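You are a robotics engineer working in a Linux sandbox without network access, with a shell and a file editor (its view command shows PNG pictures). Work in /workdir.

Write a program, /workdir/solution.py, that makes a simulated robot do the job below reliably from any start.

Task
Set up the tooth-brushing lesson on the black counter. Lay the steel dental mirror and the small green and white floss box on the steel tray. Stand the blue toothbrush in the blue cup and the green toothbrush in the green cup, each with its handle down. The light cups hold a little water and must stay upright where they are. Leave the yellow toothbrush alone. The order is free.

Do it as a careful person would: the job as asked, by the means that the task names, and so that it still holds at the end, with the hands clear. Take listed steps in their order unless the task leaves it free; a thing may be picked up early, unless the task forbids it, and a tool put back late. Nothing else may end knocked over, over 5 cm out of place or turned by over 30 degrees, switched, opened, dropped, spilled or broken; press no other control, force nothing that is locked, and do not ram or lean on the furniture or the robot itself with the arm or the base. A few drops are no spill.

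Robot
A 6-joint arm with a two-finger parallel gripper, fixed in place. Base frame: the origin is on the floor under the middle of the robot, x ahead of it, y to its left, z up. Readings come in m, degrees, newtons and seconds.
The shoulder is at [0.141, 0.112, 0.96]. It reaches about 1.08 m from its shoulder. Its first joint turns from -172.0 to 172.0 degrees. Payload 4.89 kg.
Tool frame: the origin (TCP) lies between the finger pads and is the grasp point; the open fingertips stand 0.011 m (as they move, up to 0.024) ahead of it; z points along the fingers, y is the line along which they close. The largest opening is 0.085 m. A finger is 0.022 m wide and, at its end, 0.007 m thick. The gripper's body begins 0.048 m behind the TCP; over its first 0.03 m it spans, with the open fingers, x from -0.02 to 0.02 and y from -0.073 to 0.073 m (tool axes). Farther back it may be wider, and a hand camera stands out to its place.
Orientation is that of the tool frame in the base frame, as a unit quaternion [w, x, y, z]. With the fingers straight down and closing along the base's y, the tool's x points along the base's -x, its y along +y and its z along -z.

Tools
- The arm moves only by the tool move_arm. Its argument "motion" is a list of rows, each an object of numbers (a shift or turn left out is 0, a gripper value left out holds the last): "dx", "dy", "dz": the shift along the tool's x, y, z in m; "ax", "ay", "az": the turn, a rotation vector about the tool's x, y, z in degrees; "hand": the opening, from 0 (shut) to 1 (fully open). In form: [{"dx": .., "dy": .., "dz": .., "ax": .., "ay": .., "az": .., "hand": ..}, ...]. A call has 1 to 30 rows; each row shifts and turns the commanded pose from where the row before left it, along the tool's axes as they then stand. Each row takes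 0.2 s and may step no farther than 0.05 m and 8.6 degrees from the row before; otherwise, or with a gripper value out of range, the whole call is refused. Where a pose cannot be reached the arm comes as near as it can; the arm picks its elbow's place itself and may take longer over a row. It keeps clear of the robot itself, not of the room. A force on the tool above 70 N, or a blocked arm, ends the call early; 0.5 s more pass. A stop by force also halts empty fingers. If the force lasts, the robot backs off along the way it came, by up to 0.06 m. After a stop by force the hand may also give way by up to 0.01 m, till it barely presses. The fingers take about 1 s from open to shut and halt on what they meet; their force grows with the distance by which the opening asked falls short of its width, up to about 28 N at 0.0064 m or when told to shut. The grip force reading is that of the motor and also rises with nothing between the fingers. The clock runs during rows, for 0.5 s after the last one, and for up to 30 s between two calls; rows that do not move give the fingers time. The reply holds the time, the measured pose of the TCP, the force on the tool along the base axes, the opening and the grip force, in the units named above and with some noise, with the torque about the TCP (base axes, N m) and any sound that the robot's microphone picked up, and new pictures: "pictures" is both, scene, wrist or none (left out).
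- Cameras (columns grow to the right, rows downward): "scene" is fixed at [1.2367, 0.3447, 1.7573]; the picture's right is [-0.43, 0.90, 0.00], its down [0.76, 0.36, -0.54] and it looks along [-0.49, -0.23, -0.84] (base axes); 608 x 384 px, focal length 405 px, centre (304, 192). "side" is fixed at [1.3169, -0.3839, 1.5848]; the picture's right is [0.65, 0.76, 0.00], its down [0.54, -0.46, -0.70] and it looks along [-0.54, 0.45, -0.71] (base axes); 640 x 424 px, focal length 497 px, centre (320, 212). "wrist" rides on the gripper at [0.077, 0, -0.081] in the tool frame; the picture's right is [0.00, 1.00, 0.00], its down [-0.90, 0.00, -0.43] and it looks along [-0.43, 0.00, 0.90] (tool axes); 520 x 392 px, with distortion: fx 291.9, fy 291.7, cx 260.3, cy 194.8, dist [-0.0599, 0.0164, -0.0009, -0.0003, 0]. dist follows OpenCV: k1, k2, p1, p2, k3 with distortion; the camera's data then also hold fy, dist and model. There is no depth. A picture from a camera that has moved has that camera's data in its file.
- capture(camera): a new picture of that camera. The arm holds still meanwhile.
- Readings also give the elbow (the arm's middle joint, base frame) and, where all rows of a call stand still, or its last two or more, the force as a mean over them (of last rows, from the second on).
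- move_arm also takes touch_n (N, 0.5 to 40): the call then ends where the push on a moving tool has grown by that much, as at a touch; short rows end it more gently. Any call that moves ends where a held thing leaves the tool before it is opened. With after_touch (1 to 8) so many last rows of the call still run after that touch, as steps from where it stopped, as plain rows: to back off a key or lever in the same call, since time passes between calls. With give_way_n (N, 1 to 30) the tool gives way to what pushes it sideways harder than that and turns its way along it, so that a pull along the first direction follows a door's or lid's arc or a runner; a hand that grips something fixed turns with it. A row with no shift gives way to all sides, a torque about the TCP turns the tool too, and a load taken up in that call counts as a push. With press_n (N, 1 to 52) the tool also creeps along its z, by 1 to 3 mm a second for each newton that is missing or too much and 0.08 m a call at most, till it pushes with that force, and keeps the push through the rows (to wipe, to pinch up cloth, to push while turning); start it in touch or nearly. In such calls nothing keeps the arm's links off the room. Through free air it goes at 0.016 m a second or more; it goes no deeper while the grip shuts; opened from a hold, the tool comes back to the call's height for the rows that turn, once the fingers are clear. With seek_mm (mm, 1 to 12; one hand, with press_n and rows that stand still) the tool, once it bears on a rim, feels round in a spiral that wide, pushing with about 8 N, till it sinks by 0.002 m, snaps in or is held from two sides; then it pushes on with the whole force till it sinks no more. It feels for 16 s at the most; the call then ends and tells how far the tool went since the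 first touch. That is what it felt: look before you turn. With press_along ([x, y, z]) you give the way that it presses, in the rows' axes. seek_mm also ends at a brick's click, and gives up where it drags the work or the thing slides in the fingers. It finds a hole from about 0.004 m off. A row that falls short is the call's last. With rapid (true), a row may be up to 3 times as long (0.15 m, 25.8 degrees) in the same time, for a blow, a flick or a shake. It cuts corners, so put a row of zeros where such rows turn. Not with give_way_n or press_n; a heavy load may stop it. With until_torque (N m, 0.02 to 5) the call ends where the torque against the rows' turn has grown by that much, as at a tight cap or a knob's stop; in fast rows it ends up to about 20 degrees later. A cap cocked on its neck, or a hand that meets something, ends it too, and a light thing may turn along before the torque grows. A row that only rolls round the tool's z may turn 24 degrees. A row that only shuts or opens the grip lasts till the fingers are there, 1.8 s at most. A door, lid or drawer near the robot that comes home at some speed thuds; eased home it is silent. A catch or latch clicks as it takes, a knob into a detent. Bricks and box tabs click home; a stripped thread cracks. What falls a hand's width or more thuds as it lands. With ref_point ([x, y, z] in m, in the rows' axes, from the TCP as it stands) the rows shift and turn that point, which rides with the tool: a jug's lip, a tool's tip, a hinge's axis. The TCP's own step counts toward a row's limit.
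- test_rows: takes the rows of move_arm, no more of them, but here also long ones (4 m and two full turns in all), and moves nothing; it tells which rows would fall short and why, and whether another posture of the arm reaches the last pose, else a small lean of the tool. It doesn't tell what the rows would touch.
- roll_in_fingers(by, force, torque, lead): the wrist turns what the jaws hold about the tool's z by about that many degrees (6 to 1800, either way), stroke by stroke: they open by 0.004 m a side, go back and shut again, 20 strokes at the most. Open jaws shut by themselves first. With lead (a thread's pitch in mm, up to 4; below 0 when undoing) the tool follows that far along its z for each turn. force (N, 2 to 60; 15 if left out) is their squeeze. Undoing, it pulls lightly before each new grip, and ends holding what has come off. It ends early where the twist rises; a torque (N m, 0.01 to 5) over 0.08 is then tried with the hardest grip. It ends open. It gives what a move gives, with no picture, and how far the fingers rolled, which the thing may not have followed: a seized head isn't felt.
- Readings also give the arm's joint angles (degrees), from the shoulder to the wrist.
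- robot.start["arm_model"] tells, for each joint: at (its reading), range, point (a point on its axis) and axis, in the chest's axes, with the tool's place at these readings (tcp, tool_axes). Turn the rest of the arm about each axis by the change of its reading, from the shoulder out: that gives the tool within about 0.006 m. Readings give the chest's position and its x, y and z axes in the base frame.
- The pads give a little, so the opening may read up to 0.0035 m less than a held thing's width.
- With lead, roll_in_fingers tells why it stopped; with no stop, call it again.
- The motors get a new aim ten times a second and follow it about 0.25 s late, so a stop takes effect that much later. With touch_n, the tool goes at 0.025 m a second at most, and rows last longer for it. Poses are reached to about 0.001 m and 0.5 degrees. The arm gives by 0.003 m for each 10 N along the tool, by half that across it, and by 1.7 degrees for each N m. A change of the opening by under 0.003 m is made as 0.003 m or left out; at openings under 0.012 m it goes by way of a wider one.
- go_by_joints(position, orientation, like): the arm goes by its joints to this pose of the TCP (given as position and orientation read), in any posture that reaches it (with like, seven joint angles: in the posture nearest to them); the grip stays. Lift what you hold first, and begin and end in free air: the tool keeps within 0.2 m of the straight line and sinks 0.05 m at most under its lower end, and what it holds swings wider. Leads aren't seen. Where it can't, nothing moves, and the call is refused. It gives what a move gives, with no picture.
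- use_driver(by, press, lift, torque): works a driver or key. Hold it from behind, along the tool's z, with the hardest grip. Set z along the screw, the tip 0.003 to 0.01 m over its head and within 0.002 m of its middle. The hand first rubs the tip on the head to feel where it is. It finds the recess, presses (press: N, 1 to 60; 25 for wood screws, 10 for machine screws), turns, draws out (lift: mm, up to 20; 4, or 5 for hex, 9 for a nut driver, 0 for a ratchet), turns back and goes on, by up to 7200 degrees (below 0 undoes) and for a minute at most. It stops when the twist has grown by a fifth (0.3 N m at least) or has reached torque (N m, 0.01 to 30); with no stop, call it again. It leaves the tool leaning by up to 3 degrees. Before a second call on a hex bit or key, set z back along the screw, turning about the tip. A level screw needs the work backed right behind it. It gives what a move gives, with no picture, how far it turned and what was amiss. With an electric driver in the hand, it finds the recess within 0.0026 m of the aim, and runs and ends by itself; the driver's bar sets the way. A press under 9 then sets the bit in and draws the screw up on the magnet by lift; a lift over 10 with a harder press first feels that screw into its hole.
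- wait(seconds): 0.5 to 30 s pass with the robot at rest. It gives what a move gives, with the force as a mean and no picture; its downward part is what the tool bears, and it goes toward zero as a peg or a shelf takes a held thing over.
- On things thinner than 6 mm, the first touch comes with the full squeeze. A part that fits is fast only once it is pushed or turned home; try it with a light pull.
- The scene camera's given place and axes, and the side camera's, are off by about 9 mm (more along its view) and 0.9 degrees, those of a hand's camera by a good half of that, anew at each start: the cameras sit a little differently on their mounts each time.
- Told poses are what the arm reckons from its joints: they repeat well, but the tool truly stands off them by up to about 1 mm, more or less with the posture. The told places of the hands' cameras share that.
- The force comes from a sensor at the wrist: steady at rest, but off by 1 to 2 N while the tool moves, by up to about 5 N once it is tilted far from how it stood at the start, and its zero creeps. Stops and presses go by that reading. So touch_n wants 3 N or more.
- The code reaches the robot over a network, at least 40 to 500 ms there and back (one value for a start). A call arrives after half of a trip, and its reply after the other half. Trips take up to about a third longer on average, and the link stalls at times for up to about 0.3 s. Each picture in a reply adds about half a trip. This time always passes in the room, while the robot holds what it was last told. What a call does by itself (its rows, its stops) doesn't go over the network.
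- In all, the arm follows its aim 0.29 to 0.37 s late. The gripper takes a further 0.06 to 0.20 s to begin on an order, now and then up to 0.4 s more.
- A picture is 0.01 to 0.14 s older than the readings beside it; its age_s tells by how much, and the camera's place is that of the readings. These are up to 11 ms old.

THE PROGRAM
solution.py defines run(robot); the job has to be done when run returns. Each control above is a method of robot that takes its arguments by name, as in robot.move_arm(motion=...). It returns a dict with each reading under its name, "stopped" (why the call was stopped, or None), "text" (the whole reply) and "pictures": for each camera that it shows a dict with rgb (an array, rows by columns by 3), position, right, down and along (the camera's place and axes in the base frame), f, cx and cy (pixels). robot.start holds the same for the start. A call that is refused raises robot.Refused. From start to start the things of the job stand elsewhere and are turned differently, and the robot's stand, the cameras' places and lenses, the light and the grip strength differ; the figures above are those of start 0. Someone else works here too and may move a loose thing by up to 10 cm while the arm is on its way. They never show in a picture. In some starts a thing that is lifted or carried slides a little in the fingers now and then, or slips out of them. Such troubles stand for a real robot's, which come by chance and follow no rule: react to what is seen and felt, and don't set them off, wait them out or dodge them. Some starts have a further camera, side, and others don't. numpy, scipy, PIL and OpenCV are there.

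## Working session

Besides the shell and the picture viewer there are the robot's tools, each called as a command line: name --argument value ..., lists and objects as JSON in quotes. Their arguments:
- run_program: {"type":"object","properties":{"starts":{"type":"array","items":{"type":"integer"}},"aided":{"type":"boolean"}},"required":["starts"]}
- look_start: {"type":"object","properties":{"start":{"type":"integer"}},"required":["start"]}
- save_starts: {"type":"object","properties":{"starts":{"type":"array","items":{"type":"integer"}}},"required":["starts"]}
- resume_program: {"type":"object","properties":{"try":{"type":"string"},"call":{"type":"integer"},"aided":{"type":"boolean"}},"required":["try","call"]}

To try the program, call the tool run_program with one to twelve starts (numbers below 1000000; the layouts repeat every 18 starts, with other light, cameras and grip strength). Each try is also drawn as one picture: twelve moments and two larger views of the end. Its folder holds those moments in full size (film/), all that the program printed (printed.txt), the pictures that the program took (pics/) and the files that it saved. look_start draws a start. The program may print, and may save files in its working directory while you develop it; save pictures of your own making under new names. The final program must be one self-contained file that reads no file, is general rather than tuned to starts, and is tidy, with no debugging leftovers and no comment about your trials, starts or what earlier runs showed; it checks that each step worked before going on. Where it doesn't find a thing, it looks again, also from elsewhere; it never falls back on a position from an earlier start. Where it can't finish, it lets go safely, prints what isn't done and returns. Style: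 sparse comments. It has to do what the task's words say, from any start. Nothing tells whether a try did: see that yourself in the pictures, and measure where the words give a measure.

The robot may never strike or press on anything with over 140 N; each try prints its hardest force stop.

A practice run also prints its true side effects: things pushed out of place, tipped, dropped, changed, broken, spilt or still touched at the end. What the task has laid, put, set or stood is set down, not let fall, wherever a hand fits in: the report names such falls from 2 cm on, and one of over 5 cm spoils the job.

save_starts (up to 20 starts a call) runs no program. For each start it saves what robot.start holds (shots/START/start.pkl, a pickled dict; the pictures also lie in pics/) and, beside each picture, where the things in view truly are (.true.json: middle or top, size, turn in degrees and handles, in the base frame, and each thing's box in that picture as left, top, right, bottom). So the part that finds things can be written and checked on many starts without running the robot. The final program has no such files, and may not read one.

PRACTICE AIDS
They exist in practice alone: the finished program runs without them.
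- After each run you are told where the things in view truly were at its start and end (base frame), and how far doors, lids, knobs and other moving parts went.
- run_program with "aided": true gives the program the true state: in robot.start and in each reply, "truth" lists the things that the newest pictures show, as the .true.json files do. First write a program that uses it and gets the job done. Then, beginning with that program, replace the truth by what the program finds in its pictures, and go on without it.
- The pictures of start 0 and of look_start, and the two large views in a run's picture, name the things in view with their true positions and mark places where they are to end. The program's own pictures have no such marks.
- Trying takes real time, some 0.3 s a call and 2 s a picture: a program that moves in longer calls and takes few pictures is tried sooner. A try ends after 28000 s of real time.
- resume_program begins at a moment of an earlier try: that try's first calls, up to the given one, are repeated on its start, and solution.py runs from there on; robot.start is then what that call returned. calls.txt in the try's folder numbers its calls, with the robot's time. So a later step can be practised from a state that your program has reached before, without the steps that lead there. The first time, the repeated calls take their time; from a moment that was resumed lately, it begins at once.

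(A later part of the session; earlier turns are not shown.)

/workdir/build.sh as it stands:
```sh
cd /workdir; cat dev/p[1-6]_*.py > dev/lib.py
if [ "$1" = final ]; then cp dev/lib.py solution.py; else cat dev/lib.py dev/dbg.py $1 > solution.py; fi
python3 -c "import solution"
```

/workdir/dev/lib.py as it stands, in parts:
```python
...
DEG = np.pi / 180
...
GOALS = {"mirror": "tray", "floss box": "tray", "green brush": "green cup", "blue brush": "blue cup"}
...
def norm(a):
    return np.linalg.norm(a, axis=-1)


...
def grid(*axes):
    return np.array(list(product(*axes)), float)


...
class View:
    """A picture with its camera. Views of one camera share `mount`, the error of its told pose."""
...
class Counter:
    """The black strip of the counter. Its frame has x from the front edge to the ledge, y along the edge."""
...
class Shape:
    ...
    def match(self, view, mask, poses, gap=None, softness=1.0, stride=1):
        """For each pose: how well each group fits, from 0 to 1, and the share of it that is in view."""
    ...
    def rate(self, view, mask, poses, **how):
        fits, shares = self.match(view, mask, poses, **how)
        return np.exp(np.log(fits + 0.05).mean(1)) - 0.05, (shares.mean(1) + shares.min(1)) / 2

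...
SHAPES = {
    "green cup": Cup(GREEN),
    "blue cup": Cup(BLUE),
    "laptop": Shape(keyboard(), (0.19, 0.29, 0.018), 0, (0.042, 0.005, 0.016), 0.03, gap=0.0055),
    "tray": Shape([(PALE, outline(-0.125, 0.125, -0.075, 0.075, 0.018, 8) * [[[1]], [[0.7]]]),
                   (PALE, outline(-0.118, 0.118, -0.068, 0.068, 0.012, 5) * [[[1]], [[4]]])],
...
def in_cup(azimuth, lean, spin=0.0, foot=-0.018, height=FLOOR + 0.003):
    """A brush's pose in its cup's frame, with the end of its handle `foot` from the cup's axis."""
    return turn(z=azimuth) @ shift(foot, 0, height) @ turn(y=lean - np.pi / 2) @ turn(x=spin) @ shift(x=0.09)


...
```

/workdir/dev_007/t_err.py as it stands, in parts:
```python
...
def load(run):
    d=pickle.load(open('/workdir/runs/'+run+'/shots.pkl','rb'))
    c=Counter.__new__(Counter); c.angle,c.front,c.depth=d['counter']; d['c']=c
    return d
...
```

View /workdir/v/a.png

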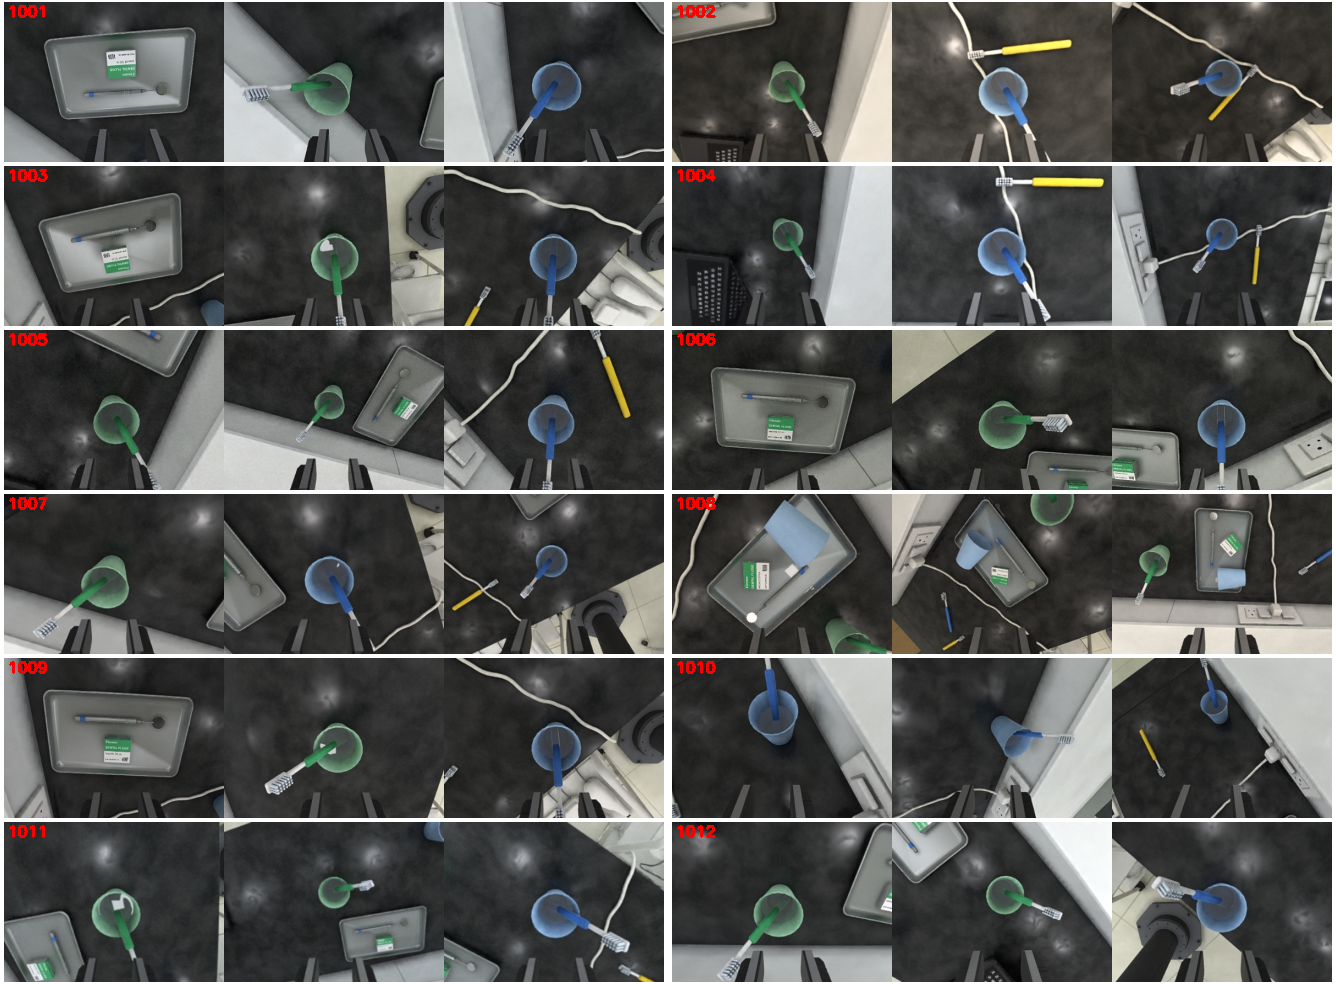

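```bash
cd /workdir/dev; cat > t_ver.py <<'E'
from t_why import *
import glob
from multiprocessing import Pool
def f(r):
    run=r.split('/')[-1]; d=pickle.load(open(r+'/shots.pkl','rb')); out=[]
    c=Counter.__new__(Counter); c.angle,c.front,c.depth=d['counter']
    for i,s in enumerate(d['shots']):
        tag=s['tag'].split('/')[-1]
        if tag.startswith('verify') and 'brush' in tag:
            name=tag.split(':')[1]; cup=s['poses'][GOALS[name]]
            v=View(s['pic'],s['mount'],s['tool'],s['opening'])
            true=any(t['name']=='toothbrush' and t['centre'][2]>0.855 and norm(np.array(t['centre'][:2])-cup[:2,3])<0.04 for t in s['truth'])
            az,lean=(grid(np.arange(0,360,3),(18,22,26,30,34))*DEG).T
            poses=cup@in_cup(az,lean,foot=0.027-0.076*np.tan(lean))
            fits,sh=SHAPES[name].match(v,v.open,poses); sc,share=SHAPES[name].rate(v,v.open,poses); b=np.argmax(sc*share); h=np.argmax(fits[:,0]*sh[:,0])
            out.append((run[-11:],i,true,sc[b],share[b],fits[h,0],sh[h,0],fits[h,1],sh[h,1]))
    return out
R=sum(Pool(2).map(f,sorted(glob.glob('/workdir/runs/01[789]_*')+glob.glob('/workdir/runs/020_*'))),[])
A=np.array([r[2:] for r in R],float); T=A[A[:,0]>0]; F=A[A[:,0]==0]
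print(len(T),len(F),'pass now',((T[:,1]>.5)&(T[:,2]>.6)).mean(),'fail by score',((T[:,1]<=.5)&(T[:,2]>.6)).mean())
print('true handle fit',np.percentile(T[:,3],[0,2,10,50]).round(2),'share',np.percentile(T[:,4],[0,2,10,50]).round(2))
print('empty cup: score',np.sort(F[:,1])[-5:].round(2),'handle fit',np.sort(F[:,3])[-8:].round(2))
E
OMP_NUM_THREADS=1 python3 t_ver.py
```

```text
183 84 pass now 0.6666666666666666 fail by score 0.19672131147540983
true handle fit [0.42 0.47 0.56 0.66] share [0.75 0.79 1.   1.  ]
empty cup: score [0.29 0.31 0.33 0.33 0.34] handle fit [0.25 0.25 0.25 0.26 0.27 0.29 0.3  0.31]
```

```bash
cd /workdir/dev; cat >> t_ver.py <<'E'
S=T[T[:,2]>.6,1]; print('true score',np.percentile(S,[0,2,5,10,20,50]).round(2),[(t,(S>t).mean().round(2)) for t in (.4,.42,.45,.5)])
E
OMP_NUM_THREADS=1 python3 t_ver.py | tail -1
```

```text
true score [0.21 0.25 0.28 0.31 0.43 0.73] [(0.4, np.float64(0.82)), (0.42, np.float64(0.8)), (0.45, np.float64(0.8)), (0.5, np.float64(0.77))]
```

```bash
cd /workdir; sh build.sh final; cp solution.py dev/final_v2.py; grep -cE "truth|pickle|open\(|_say|DROP" solution.py; awk 'length>120' solution.py | wc -l; md5sum solution.py
```

```text
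0
0
7d1682623599919274fffcc0ea88db07  solution.py
```

run_program --starts '[1013,1014,1015,1016,1017,1018,1019,1020,1021,1022,1023,1024]' --aided false

```text
start 1013: the program ran to its end; ended at 201 s after 108 calls; force stops 0; side effects: none; picture: runs/023_start1013/film.png
truly, at the start (base frame, m): dental mirror middle [0.641, 0.154, 0.784], turned 166.0 degrees; steel instrument tray middle [0.886, 0.045, 0.789], turned 29.0 degrees; floss box middle [0.628, -0.103, 0.789], turned -178.0 degrees; toothbrush middle [0.674, 0.464, 0.787], turned 89.0 degrees; rinse cup middle [0.614, 0.43, 0.82], turned 93.0 degrees; toothbrush middle [0.645, -0.246, 0.787], turned 130.0 degrees; rinse cup middle [0.98, -0.242, 0.82], turned -53.0 degrees
truly, at the end (base frame, m): dental mirror middle [0.866, 0.064, 0.788], turned -151.0 degrees; steel instrument tray middle [0.886, 0.045, 0.789], turned 29.0 degrees; floss box middle [0.894, 0.026, 0.793], turned 29.0 degrees; toothbrush middle [0.595, 0.447, 0.866], turned 141.0 degrees; rinse cup middle [0.614, 0.43, 0.82], turned 93.0 degrees; toothbrush middle [0.989, -0.266, 0.866], turned -70.0 degrees; rinse cup middle [0.98, -0.243, 0.82], turned -53.0 degrees; toothbrush middle [0.713, 0.52, 0.787], turned -90.0 degrees; mouth scanner middle [0.32, 0.395, 0.644], turned -86.0 degrees
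truly, parts that move: socket switch turns from 0 (shut) to 14 (open) degrees: -0 at the start, -0 to -0 on the way, -0 at the end; socket switch turns from 0 (shut) to 14 (open) degrees: -0 at the start, -0 to -0 on the way, -0 at the end; laptop lid turns from 0 (shut) to 125 (open) degrees: 108.1 at the start, 108.1 to 108.1 on the way, 108.1 at the end; first upper drawer slides from 0 (shut) to 300 (open) mm: 0 at the start, 0 to 0 on the way, 0 at the end; socket switch turns from 0 (shut) to 14 (open) degrees: -0 at the start, -0 to -0 on the way, -0 at the end; first medium drawer slides from 0 (shut) to 300 (open) mm: 0 at the start, 0 to 0 on the way, 0 at the end; trolley side cupboard door turns from 0 (shut) to 100 (open) degrees: 0 at the start, 0 to 0 on the way, 0 at the end

start 1014: the program ran to its end; ended at 198 s after 103 calls; force stops 0; side effects: none; picture: runs/023_start1014/film.png
truly, at the start (base frame, m): dental mirror middle [0.595, 0.178, 0.784], turned -172.0 degrees; steel instrument tray middle [0.83, 0.175, 0.789], turned 0.0 degrees; floss box middle [0.574, 0.043, 0.789], turned 175.0 degrees; toothbrush middle [0.729, 0.421, 0.787], turned -16.0 degrees; rinse cup middle [0.768, 0.336, 0.82], turned -90.0 degrees; toothbrush middle [0.595, -0.254, 0.787], turned 119.0 degrees; rinse cup middle [0.79, -0.159, 0.82], turned -113.0 degrees
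truly, at the end (base frame, m): dental mirror middle [0.829, 0.148, 0.788], turned -180.0 degrees; steel instrument tray middle [0.83, 0.175, 0.789], turned 0.0 degrees; floss box middle [0.831, 0.201, 0.793], turned 180.0 degrees; toothbrush middle [0.754, 0.358, 0.866], turned 119.0 degrees; rinse cup middle [0.767, 0.336, 0.82], turned -90.0 degrees; toothbrush middle [0.814, -0.151, 0.866], turned 16.0 degrees; rinse cup middle [0.79, -0.159, 0.82], turned -113.0 degrees; scanner plug middle [0.984, 0.35, 0.847], turned -90.0 degrees; socket switch middle [0.996, 0.31, 0.85], turned to -0.0 degrees (shut 0.0, open 14.0); socket switch middle [0.996, 0.39, 0.85], turned to -0.0 degrees (shut 0.0, open 14.0); toothbrush middle [0.7, 0.61, 0.787], turned -90.0 degrees
truly, parts that move: socket switch turns from 0 (shut) to 14 (open) degrees: -0 at the start, -0 to -0 on the way, -0 at the end; socket switch turns from 0 (shut) to 14 (open) degrees: -0 at the start, -0 to -0 on the way, -0 at the end; laptop lid turns from 0 (shut) to 125 (open) degrees: 108.1 at the start, 108.1 to 108.1 on the way, 108.1 at the end; socket switch turns from 0 (shut) to 14 (open) degrees: -0 at the start, -0 to -0 on the way, -0 at the end; first upper drawer slides from 0 (shut) to 300 (open) mm: 0 at the start, 0 to 0 on the way, 0 at the end; trolley side cupboard door turns from 0 (shut) to 100 (open) degrees: 0 at the start, 0 to 0 on the way, 0 at the end

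start 1015: the program ran to its end; ended at 182 s after 103 calls; force stops 0; side effects: none; picture: runs/023_start1015/film.png
truly, at the start (base frame, m): dental mirror middle [0.635, 0.055, 0.784], turned -39.0 degrees; steel instrument tray middle [0.865, 0.043, 0.789], turned 171.0 degrees; floss box middle [0.745, -0.088, 0.789], turned 177.0 degrees; toothbrush middle [0.776, 0.174, 0.787], turned -180.0 degrees; rinse cup middle [0.634, 0.362, 0.82], turned 101.0 degrees; toothbrush middle [0.87, -0.328, 0.787], turned -47.0 degrees; rinse cup middle [0.964, -0.115, 0.82], turned 163.0 degrees
truly, at the end (base frame, m): dental mirror middle [0.858, 0.016, 0.788], turned -9.0 degrees; steel instrument tray middle [0.865, 0.043, 0.789], turned 171.0 degrees; floss box middle [0.869, 0.067, 0.793], turned 171.0 degrees; toothbrush middle [0.616, 0.38, 0.866], turned 134.0 degrees; rinse cup middle [0.634, 0.362, 0.82], turned 101.0 degrees; toothbrush middle [0.987, -0.102, 0.866], turned 31.0 degrees; rinse cup middle [0.964, -0.115, 0.82], turned 163.0 degrees; toothbrush middle [0.75, 0.468, 0.787], turned -90.0 degrees
truly, parts that move: socket switch turns from 0 (shut) to 14 (open) degrees: -0 at the start, -0 to -0 on the way, -0 at the end; socket switch turns from 0 (shut) to 14 (open) degrees: -0 at the start, -0 to -0 on the way, -0 at the end; socket switch turns from 0 (shut) to 14 (open) degrees: -0 at the start, -0 to -0 on the way, -0 at the end; laptop lid turns from 0 (shut) to 125 (open) degrees: 108.1 at the start, 108.1 to 108.1 on the way, 108.1 at the end; first upper drawer slides from 0 (shut) to 300 (open) mm: 0 at the start, 0 to 0 on the way, 0 at the end

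start 1016: the program ran to its end; ended at 179 s after 99 calls; force stops 0; side effects: none; picture: runs/023_start1016/film.png
truly, at the start (base frame, m): dental mirror middle [0.791, 0.017, 0.784], turned 0.0 degrees; steel instrument tray middle [0.993, -0.144, 0.789], turned -89.0 degrees; floss box middle [0.733, -0.039, 0.789], turned -114.0 degrees; toothbrush middle [0.681, 0.254, 0.787], turned -19.0 degrees; rinse cup middle [0.973, 0.157, 0.82], turned 40.0 degrees; toothbrush middle [0.733, -0.376, 0.787], turned 32.0 degrees; rinse cup middle [0.976, -0.413, 0.82], turned -152.0 degrees
truly, at the end (base frame, m): dental mirror middle [0.963, -0.126, 0.788], turned -89.0 degrees; steel instrument tray middle [0.993, -0.144, 0.789], turned -89.0 degrees; floss box middle [1.022, -0.139, 0.793], turned -89.0 degrees; toothbrush middle [0.991, 0.176, 0.866], turned 48.0 degrees; rinse cup middle [0.973, 0.158, 0.82], turned 40.0 degrees; toothbrush middle [0.996, -0.432, 0.866], turned -47.0 degrees; rinse cup middle [0.979, -0.414, 0.82], turned -154.0 degrees; socket switch middle [1.096, 0.26, 0.85], turned to -0.0 degrees (shut 0.0, open 14.0); scanner plug middle [1.084, 0.3, 0.847], turned -90.0 degrees; toothbrush middle [0.797, 0.272, 0.787], turned -90.0 degrees; socket switch middle [1.096, 0.34, 0.85], turned to -0.0 degrees (shut 0.0, open 14.0)
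truly, parts that move: socket switch turns from 0 (shut) to 14 (open) degrees: -0 at the start, -0 to -0 on the way, -0 at the end; socket switch turns from 0 (shut) to 14 (open) degrees: -0 at the start, -0 to -0 on the way, -0 at the end; laptop lid turns from 0 (shut) to 125 (open) degrees: 108.1 at the start, 108.1 to 108.1 on the way, 108.1 at the end; socket switch turns from 0 (shut) to 14 (open) degrees: -0 at the start, -0 to -0 on the way, -0 at the end; first upper drawer slides from 0 (shut) to 300 (open) mm: 0 at the start, 0 to 0 on the way, 0 at the end

start 1017: the program ran to its end; ended at 203 s after 101 calls; force stops 0; side effects: none; picture: runs/023_start1017/film.png
truly, at the start (base frame, m): dental mirror middle [0.712, 0.195, 0.784], turned -48.0 degrees; steel instrument tray middle [0.93, 0.208, 0.789], turned 0.0 degrees; floss box middle [0.698, 0.013, 0.789], turned 173.0 degrees; toothbrush middle [0.707, 0.393, 0.787], turned -95.0 degrees; rinse cup middle [0.915, 0.41, 0.82], turned -171.0 degrees; toothbrush middle [0.715, -0.171, 0.787], turned -49.0 degrees; rinse cup middle [0.87, -0.21, 0.82], turned -136.0 degrees
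truly, at the end (base frame, m): dental mirror middle [0.928, 0.18, 0.788], turned 0.0 degrees; steel instrument tray middle [0.93, 0.208, 0.789], turned 0.0 degrees; floss box middle [0.929, 0.234, 0.793], turned 0.0 degrees; toothbrush middle [0.933, 0.429, 0.866], turned 47.0 degrees; rinse cup middle [0.916, 0.411, 0.82], turned -171.0 degrees; toothbrush middle [0.888, -0.229, 0.866], turned -45.0 degrees; rinse cup middle [0.87, -0.211, 0.82], turned -136.0 degrees; scanner plug middle [1.084, 0.4, 0.847], turned -90.0 degrees; socket switch middle [1.096, 0.36, 0.85], turned to -0.0 degrees (shut 0.0, open 14.0); socket switch middle [1.096, 0.44, 0.85], turned to -0.0 degrees (shut 0.0, open 14.0); toothbrush middle [0.8, 0.643, 0.787], turned -90.0 degrees
truly, parts that move: laptop lid turns from 0 (shut) to 125 (open) degrees: 108.1 at the start, 108.1 to 108.1 on the way, 108.1 at the end; socket switch turns from 0 (shut) to 14 (open) degrees: -0 at the start, -0 to -0 on the way, -0 at the end; first upper drawer slides from 0 (shut) to 300 (open) mm: 0 at the start, 0 to 0 on the way, 0 at the end; socket switch turns from 0 (shut) to 14 (open) degrees: -0 at the start, -0 to -0 on the way, -0 at the end; socket switch turns from 0 (shut) to 14 (open) degrees: -0 at the start, -0 to -0 on the way, -0 at the end; first medium drawer slides from 0 (shut) to 300 (open) mm: 0 at the start, 0 to 0 on the way, 0 at the end; trolley side cupboard door turns from 0 (shut) to 100 (open) degrees: 0 at the start, 0 to 0 on the way, 0 at the end

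start 1018: the program ran to its end; ended at 211 s after 115 calls; force stops 0; side effects: none; picture: runs/023_start1018/film.png
truly, at the start (base frame, m): dental mirror middle [0.667, 0.04, 0.784], turned 110.0 degrees; steel instrument tray middle [0.864, -0.155, 0.789], turned -155.0 degrees; floss box middle [0.751, 0.035, 0.789], turned -172.0 degrees; toothbrush middle [0.779, 0.21, 0.787], turned -117.0 degrees; rinse cup middle [0.839, 0.059, 0.82], turned 102.0 degrees; toothbrush middle [0.802, -0.402, 0.787], turned 175.0 degrees; rinse cup middle [0.579, -0.237, 0.82], turned 12.0 degrees
truly, at the end (base frame, m): dental mirror middle [0.847, -0.133, 0.788], turned -155.0 degrees; steel instrument tray middle [0.864, -0.155, 0.789], turned -155.0 degrees; floss box middle [0.875, -0.178, 0.793], turned 115.0 degrees; toothbrush middle [0.832, 0.083, 0.866], turned 107.0 degrees; rinse cup middle [0.839, 0.059, 0.82], turned 102.0 degrees; toothbrush middle [0.587, -0.21, 0.866], turned 70.0 degrees; rinse cup middle [0.579, -0.235, 0.82], turned 11.0 degrees; socket switch middle [0.996, 0.31, 0.85], turned to -0.0 degrees (shut 0.0, open 14.0); scanner plug middle [0.984, 0.35, 0.847], turned -90.0 degrees; toothbrush middle [0.7, 0.35, 0.788], turned -90.0 degrees; socket switch middle [0.996, 0.39, 0.85], turned to -0.0 degrees (shut 0.0, open 14.0)
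truly, parts that move: socket switch turns from 0 (shut) to 14 (open) degrees: -0 at the start, -0 to -0 on the way, -0 at the end; socket switch turns from 0 (shut) to 14 (open) degrees: -0 at the start, -0 to -0 on the way, -0 at the end; socket switch turns from 0 (shut) to 14 (open) degrees: -0 at the start, -0 to -0 on the way, -0 at the end; laptop lid turns from 0 (shut) to 125 (open) degrees: 108.1 at the start, 108.1 to 108.1 on the way, 108.1 at the end; first upper drawer slides from 0 (shut) to 300 (open) mm: 0 at the start, 0 to 0 on the way, 0 at the end

start 1019: the program ran to its end; ended at 211 s after 106 calls; force stops 0; side effects: none; picture: runs/023_start1019/film.png
truly, at the start (base frame, m): dental mirror middle [0.648, 0.14, 0.784], turned -169.0 degrees; steel instrument tray middle [0.842, -0.093, 0.789], turned 139.0 degrees; floss box middle [0.636, 0.005, 0.789], turned -50.0 degrees; toothbrush middle [0.852, 0.388, 0.787], turned -132.0 degrees; rinse cup middle [0.96, 0.111, 0.82], turned -36.0 degrees; toothbrush middle [0.766, -0.333, 0.787], turned 134.0 degrees; rinse cup middle [1.01, -0.327, 0.82], turned 79.0 degrees; laptop middle [0.683, -0.592, 0.788], turned -102.0 degrees
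truly, at the end (base frame, m): dental mirror middle [0.854, -0.069, 0.788], turned 139.0 degrees; steel instrument tray middle [0.842, -0.093, 0.789], turned 139.0 degrees; floss box middle [0.824, -0.111, 0.793], turned 138.0 degrees; toothbrush middle [0.978, 0.129, 0.866], turned 47.0 degrees; rinse cup middle [0.96, 0.111, 0.82], turned -36.0 degrees; toothbrush middle [1.014, -0.352, 0.866], turned -81.0 degrees; rinse cup middle [1.01, -0.327, 0.82], turned 79.0 degrees; socket switch middle [1.046, 0.31, 0.85], turned to -0.0 degrees (shut 0.0, open 14.0); scanner plug middle [1.034, 0.35, 0.847], turned -90.0 degrees; socket switch middle [1.046, 0.39, 0.85], turned to -0.0 degrees (shut 0.0, open 14.0)
truly, parts that move: socket switch turns from 0 (shut) to 14 (open) degrees: -0 at the start, -0 to -0 on the way, -0 at the end; laptop lid turns from 0 (shut) to 125 (open) degrees: 108.1 at the start, 108.1 to 108.1 on the way, 108.1 at the end; socket switch turns from 0 (shut) to 14 (open) degrees: -0 at the start, -0 to -0 on the way, -0 at the end; socket switch turns from 0 (shut) to 14 (open) degrees: -0 at the start, -0 to -0 on the way, -0 at the end; first upper drawer slides from 0 (shut) to 300 (open) mm: 0 at the start, 0 to 0 on the way, 0 at the end; first medium drawer slides from 0 (shut) to 300 (open) mm: 0 at the start, 0 to 0 on the way, 0 at the end

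start 1020: the program ran to its end; ended at 191 s after 104 calls; force stops 0; side effects: none; picture: runs/023_start1020/film.png
truly, at the start (base frame, m): dental mirror middle [0.683, -0.294, 0.784], turned -12.0 degrees; steel instrument tray middle [0.777, -0.143, 0.789], turned -172.0 degrees; floss box middle [0.62, 0.046, 0.789], turned 171.0 degrees; toothbrush middle [0.841, 0.016, 0.787], turned -175.0 degrees; rinse cup middle [0.815, 0.282, 0.82], turned 86.0 degrees; toothbrush middle [0.908, -0.437, 0.787], turned -167.0 degrees; rinse cup middle [0.924, -0.303, 0.82], turned 121.0 degrees
truly, at the end (base frame, m): dental mirror middle [0.772, -0.117, 0.788], turned 8.0 degrees; steel instrument tray middle [0.777, -0.143, 0.789], turned -172.0 degrees; floss box middle [0.782, -0.17, 0.793], turned 8.0 degrees; toothbrush middle [0.835, 0.3, 0.866], turned 40.0 degrees; rinse cup middle [0.816, 0.283, 0.82], turned 86.0 degrees; toothbrush middle [0.943, -0.32, 0.866], turned -43.0 degrees; rinse cup middle [0.924, -0.303, 0.82], turned 121.0 degrees; toothbrush middle [0.759, 0.31, 0.791], turned -84.0 degrees; scanner plug middle [1.034, 0.3, 0.847], turned -90.0 degrees; socket switch middle [1.046, 0.26, 0.85], turned to -0.0 degrees (shut 0.0, open 14.0); socket switch middle [1.046, 0.34, 0.85], turned to -0.0 degrees (shut 0.0, open 14.0)
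truly, parts that move: socket switch turns from 0 (shut) to 14 (open) degrees: -0 at the start, -0 to -0 on the way, -0 at the end; socket switch turns from 0 (shut) to 14 (open) degrees: -0 at the start, -0 to -0 on the way, -0 at the end; laptop lid turns from 0 (shut) to 125 (open) degrees: 108.1 at the start, 108.1 to 108.1 on the way, 108.1 at the end; socket switch turns from 0 (shut) to 14 (open) degrees: -0 at the start, -0 to -0 on the way, -0 at the end; first upper drawer slides from 0 (shut) to 300 (open) mm: 0 at the start, 0 to 0 on the way, 0 at the end; first medium drawer slides from 0 (shut) to 300 (open) mm: 0 at the start, 0 to 0 on the way, 0 at the end

start 1021: the program ran to its end; ended at 225 s after 105 calls; force stops 0; side effects: none; picture: runs/023_start1021/film.png
truly, at the start (base frame, m): dental mirror middle [0.655, 0.041, 0.784], turned 97.0 degrees; steel instrument tray middle [0.88, 0.092, 0.789], turned 0.0 degrees; floss box middle [0.865, -0.068, 0.789], turned -172.0 degrees; toothbrush middle [0.852, 0.461, 0.787], turned -54.0 degrees; rinse cup middle [0.682, 0.279, 0.82], turned -134.0 degrees; toothbrush middle [0.802, -0.328, 0.787], turned -85.0 degrees; rinse cup middle [0.675, -0.119, 0.82], turned 111.0 degrees
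truly, at the end (base frame, m): dental mirror middle [0.875, 0.064, 0.788], turned -180.0 degrees; steel instrument tray middle [0.88, 0.092, 0.789], turned 0.0 degrees; floss box middle [0.88, 0.116, 0.793], turned 0.0 degrees; toothbrush middle [0.669, 0.301, 0.866], turned 121.0 degrees; rinse cup middle [0.682, 0.279, 0.82], turned -134.0 degrees; toothbrush middle [0.677, -0.093, 0.866], turned 90.0 degrees; rinse cup middle [0.675, -0.119, 0.82], turned 111.0 degrees; toothbrush middle [0.75, 0.527, 0.787], turned -90.0 degrees; scanner plug middle [1.034, 0.3, 0.847], turned -90.0 degrees; socket switch middle [1.046, 0.26, 0.85], turned to -0.0 degrees (shut 0.0, open 14.0)
truly, parts that move: socket switch turns from 0 (shut) to 14 (open) degrees: -0 at the start, -0 to -0 on the way, -0 at the end; socket switch turns from 0 (shut) to 14 (open) degrees: -0 at the start, -0 to -0 on the way, -0 at the end; laptop lid turns from 0 (shut) to 125 (open) degrees: 108.1 at the start, 108.1 to 108.1 on the way, 108.1 at the end; socket switch turns from 0 (shut) to 14 (open) degrees: -0 at the start, -0 to -0 on the way, -0 at the end

start 1022: the program ran to its end; ended at 217 s after 113 calls; force stops 0; side effects: none; picture: runs/023_start1022/film.png
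truly, at the start (base frame, m): dental mirror middle [0.573, 0.0, 0.784], turned 133.0 degrees; steel instrument tray middle [0.839, -0.128, 0.789], turned 12.0 degrees; floss box middle [0.608, -0.179, 0.789], turned 81.0 degrees; toothbrush middle [0.854, 0.038, 0.787], turned 7.0 degrees; rinse cup middle [0.799, 0.271, 0.82], turned -119.0 degrees; toothbrush middle [0.677, -0.326, 0.787], turned 135.0 degrees; rinse cup middle [0.9, -0.396, 0.82], turned -120.0 degrees; toothbrush middle [0.7, 0.352, 0.788], turned -90.0 degrees
truly, at the end (base frame, m): dental mirror middle [0.829, -0.101, 0.788], turned -168.0 degrees; steel instrument tray middle [0.839, -0.128, 0.789], turned 12.0 degrees; floss box middle [0.844, -0.154, 0.793], turned 102.0 degrees; toothbrush middle [0.816, 0.291, 0.866], turned 49.0 degrees; rinse cup middle [0.799, 0.271, 0.82], turned -119.0 degrees; toothbrush middle [0.914, -0.418, 0.866], turned -60.0 degrees; rinse cup middle [0.9, -0.397, 0.82], turned -120.0 degrees; socket switch middle [0.996, 0.31, 0.85], turned to -0.0 degrees (shut 0.0, open 14.0); scanner plug middle [0.984, 0.35, 0.847], turned -90.0 degrees; socket switch middle [0.996, 0.39, 0.85], turned to -0.0 degrees (shut 0.0, open 14.0); toothbrush middle [0.7, 0.352, 0.788], turned -90.0 degrees
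truly, parts that move: socket switch turns from 0 (shut) to 14 (open) degrees: -0 at the start, -0 to -0 on the way, -0 at the end; socket switch turns from 0 (shut) to 14 (open) degrees: -0 at the start, -0 to -0 on the way, -0 at the end; socket switch turns from 0 (shut) to 14 (open) degrees: -0 at the start, -0 to -0 on the way, -0 at the end; laptop lid turns from 0 (shut) to 125 (open) degrees: 108.1 at the start, 108.1 to 108.1 on the way, 108.1 at the end; first upper drawer slides from 0 (shut) to 300 (open) mm: 0 at the start, 0 to 0 on the way, 0 at the end; first medium drawer slides from 0 (shut) to 300 (open) mm: 0 at the start, 0 to 0 on the way, 0 at the end

start 1023: the program ran to its end; ended at 214 s after 103 calls; force stops 0; side effects: none; picture: runs/023_start1023/film.png
truly, at the start (base frame, m): dental mirror middle [0.644, 0.027, 0.784], turned -177.0 degrees; steel instrument tray middle [0.909, -0.115, 0.789], turned 172.0 degrees; floss box middle [0.667, -0.17, 0.789], turned 78.0 degrees; toothbrush middle [0.657, 0.076, 0.787], turned 177.0 degrees; rinse cup middle [0.867, 0.366, 0.82], turned -165.0 degrees; toothbrush middle [0.648, -0.318, 0.787], turned 13.0 degrees; rinse cup middle [0.936, -0.286, 0.82], turned 24.0 degrees
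truly, at the end (base frame, m): dental mirror middle [0.9, -0.143, 0.788], turned 172.0 degrees; steel instrument tray middle [0.909, -0.115, 0.789], turned 172.0 degrees; floss box middle [0.914, -0.091, 0.793], turned -8.0 degrees; toothbrush middle [0.879, 0.389, 0.866], turned 64.0 degrees; rinse cup middle [0.867, 0.366, 0.82], turned -165.0 degrees; toothbrush middle [0.955, -0.303, 0.866], turned -41.0 degrees; rinse cup middle [0.936, -0.286, 0.82], turned 24.0 degrees; toothbrush middle [0.75, 0.361, 0.787], turned -90.0 degrees; scanner plug middle [1.034, 0.3, 0.847], turned -90.0 degrees; socket switch middle [1.046, 0.34, 0.85], turned to -0.0 degrees (shut 0.0, open 14.0); socket switch middle [1.046, 0.26, 0.85], turned to -0.0 degrees (shut 0.0, open 14.0)
truly, parts that move: socket switch turns from 0 (shut) to 14 (open) degrees: -0 at the start, -0 to -0 on the way, -0 at the end; socket switch turns from 0 (shut) to 14 (open) degrees: -0 at the start, -0 to -0 on the way, -0 at the end; laptop lid turns from 0 (shut) to 125 (open) degrees: 108.1 at the start, 108.1 to 108.1 on the way, 108.1 at the end; socket switch turns from 0 (shut) to 14 (open) degrees: -0 at the start, -0 to -0 on the way, -0 at the end; first upper drawer slides from 0 (shut) to 300 (open) mm: 0 at the start, 0 to 0 on the way, 0 at the end

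start 1024: the program ran to its end; ended at 198 s after 101 calls; force stops 0; side effects: none; picture: runs/023_start1024/film.png
truly, at the start (base frame, m): dental mirror middle [0.613, 0.112, 0.784], turned -86.0 degrees; steel instrument tray middle [0.869, -0.086, 0.789], turned -125.0 degrees; floss box middle [0.683, 0.008, 0.789], turned 62.0 degrees; toothbrush middle [0.694, 0.181, 0.787], turned 83.0 degrees; rinse cup middle [0.888, 0.152, 0.82], turned 67.0 degrees; toothbrush middle [0.835, -0.318, 0.787], turned 42.0 degrees; rinse cup middle [0.645, -0.158, 0.82], turned 45.0 degrees
truly, at the end (base frame, m): dental mirror middle [0.843, -0.074, 0.788], turned -125.0 degrees; steel instrument tray middle [0.869, -0.086, 0.789], turned -125.0 degrees; floss box middle [0.89, -0.102, 0.793], turned 56.0 degrees; toothbrush middle [0.911, 0.14, 0.866], turned -24.0 degrees; rinse cup middle [0.888, 0.152, 0.82], turned 67.0 degrees; toothbrush middle [0.644, -0.133, 0.866], turned 95.0 degrees; rinse cup middle [0.645, -0.158, 0.82], turned 45.0 degrees; socket switch middle [0.996, 0.31, 0.85], turned to -0.0 degrees (shut 0.0, open 14.0); scanner plug middle [0.984, 0.35, 0.847], turned -90.0 degrees; socket switch middle [0.996, 0.39, 0.85], turned to -0.0 degrees (shut 0.0, open 14.0); toothbrush middle [0.7, 0.425, 0.787], turned -90.0 degrees
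truly, parts that move: socket switch turns from 0 (shut) to 14 (open) degrees: -0 at the start, -0 to -0 on the way, -0 at the end; laptop lid turns from 0 (shut) to 125 (open) degrees: 108.1 at the start, 108.1 to 108.1 on the way, 108.1 at the end; socket switch turns from 0 (shut) to 14 (open) degrees: -0 at the start, -0 to -0 on the way, -0 at the end; socket switch turns from 0 (shut) to 14 (open) degrees: -0 at the start, -0 to -0 on the way, -0 at the end; first upper drawer slides from 0 (shut) to 300 (open) mm: 0 at the start, 0 to 0 on the way, 0 at the end
```

```bash
cd /workdir; md5sum solution.py dev/final_v2.py; cd dev; cat ends.py; python3 ends.py 023; ls -la /workdir/v/a.png; ls /workdir/runs | tail -5
```

```text
7d1682623599919274fffcc0ea88db07  solution.py
7d1682623599919274fffcc0ea88db07  dev/final_v2.py
import sys,glob,cv2,numpy as np
rows=[]
for r in sorted(glob.glob('/workdir/runs/'+sys.argv[1]+'_*')):
    f=sorted(glob.glob(r+'/pics/*_wrist.png'))
    im=np.hstack([cv2.resize(cv2.imread(x)[:290,60:460],(220,160),interpolation=cv2.INTER_AREA) for x in f[-3:]])
    cv2.putText(im,r.split('start')[-1],(3,14),0,.5,(0,0,255),2); rows.append(cv2.copyMakeBorder(im,2,2,4,4,0,value=(255,255,255)))
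rows+=[0*rows[0]]*(len(rows)%2)
cv2.imwrite('/workdir/v/a.png',np.vstack([np.hstack(rows[i:i+2]) for i in range(0,len(rows),2)]))
-rw-r--r-- 1 agent agent 1932763 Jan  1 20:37 /workdir/v/a.png
023_start1020
023_start1021
023_start1022
023_start1023
023_start1024
```

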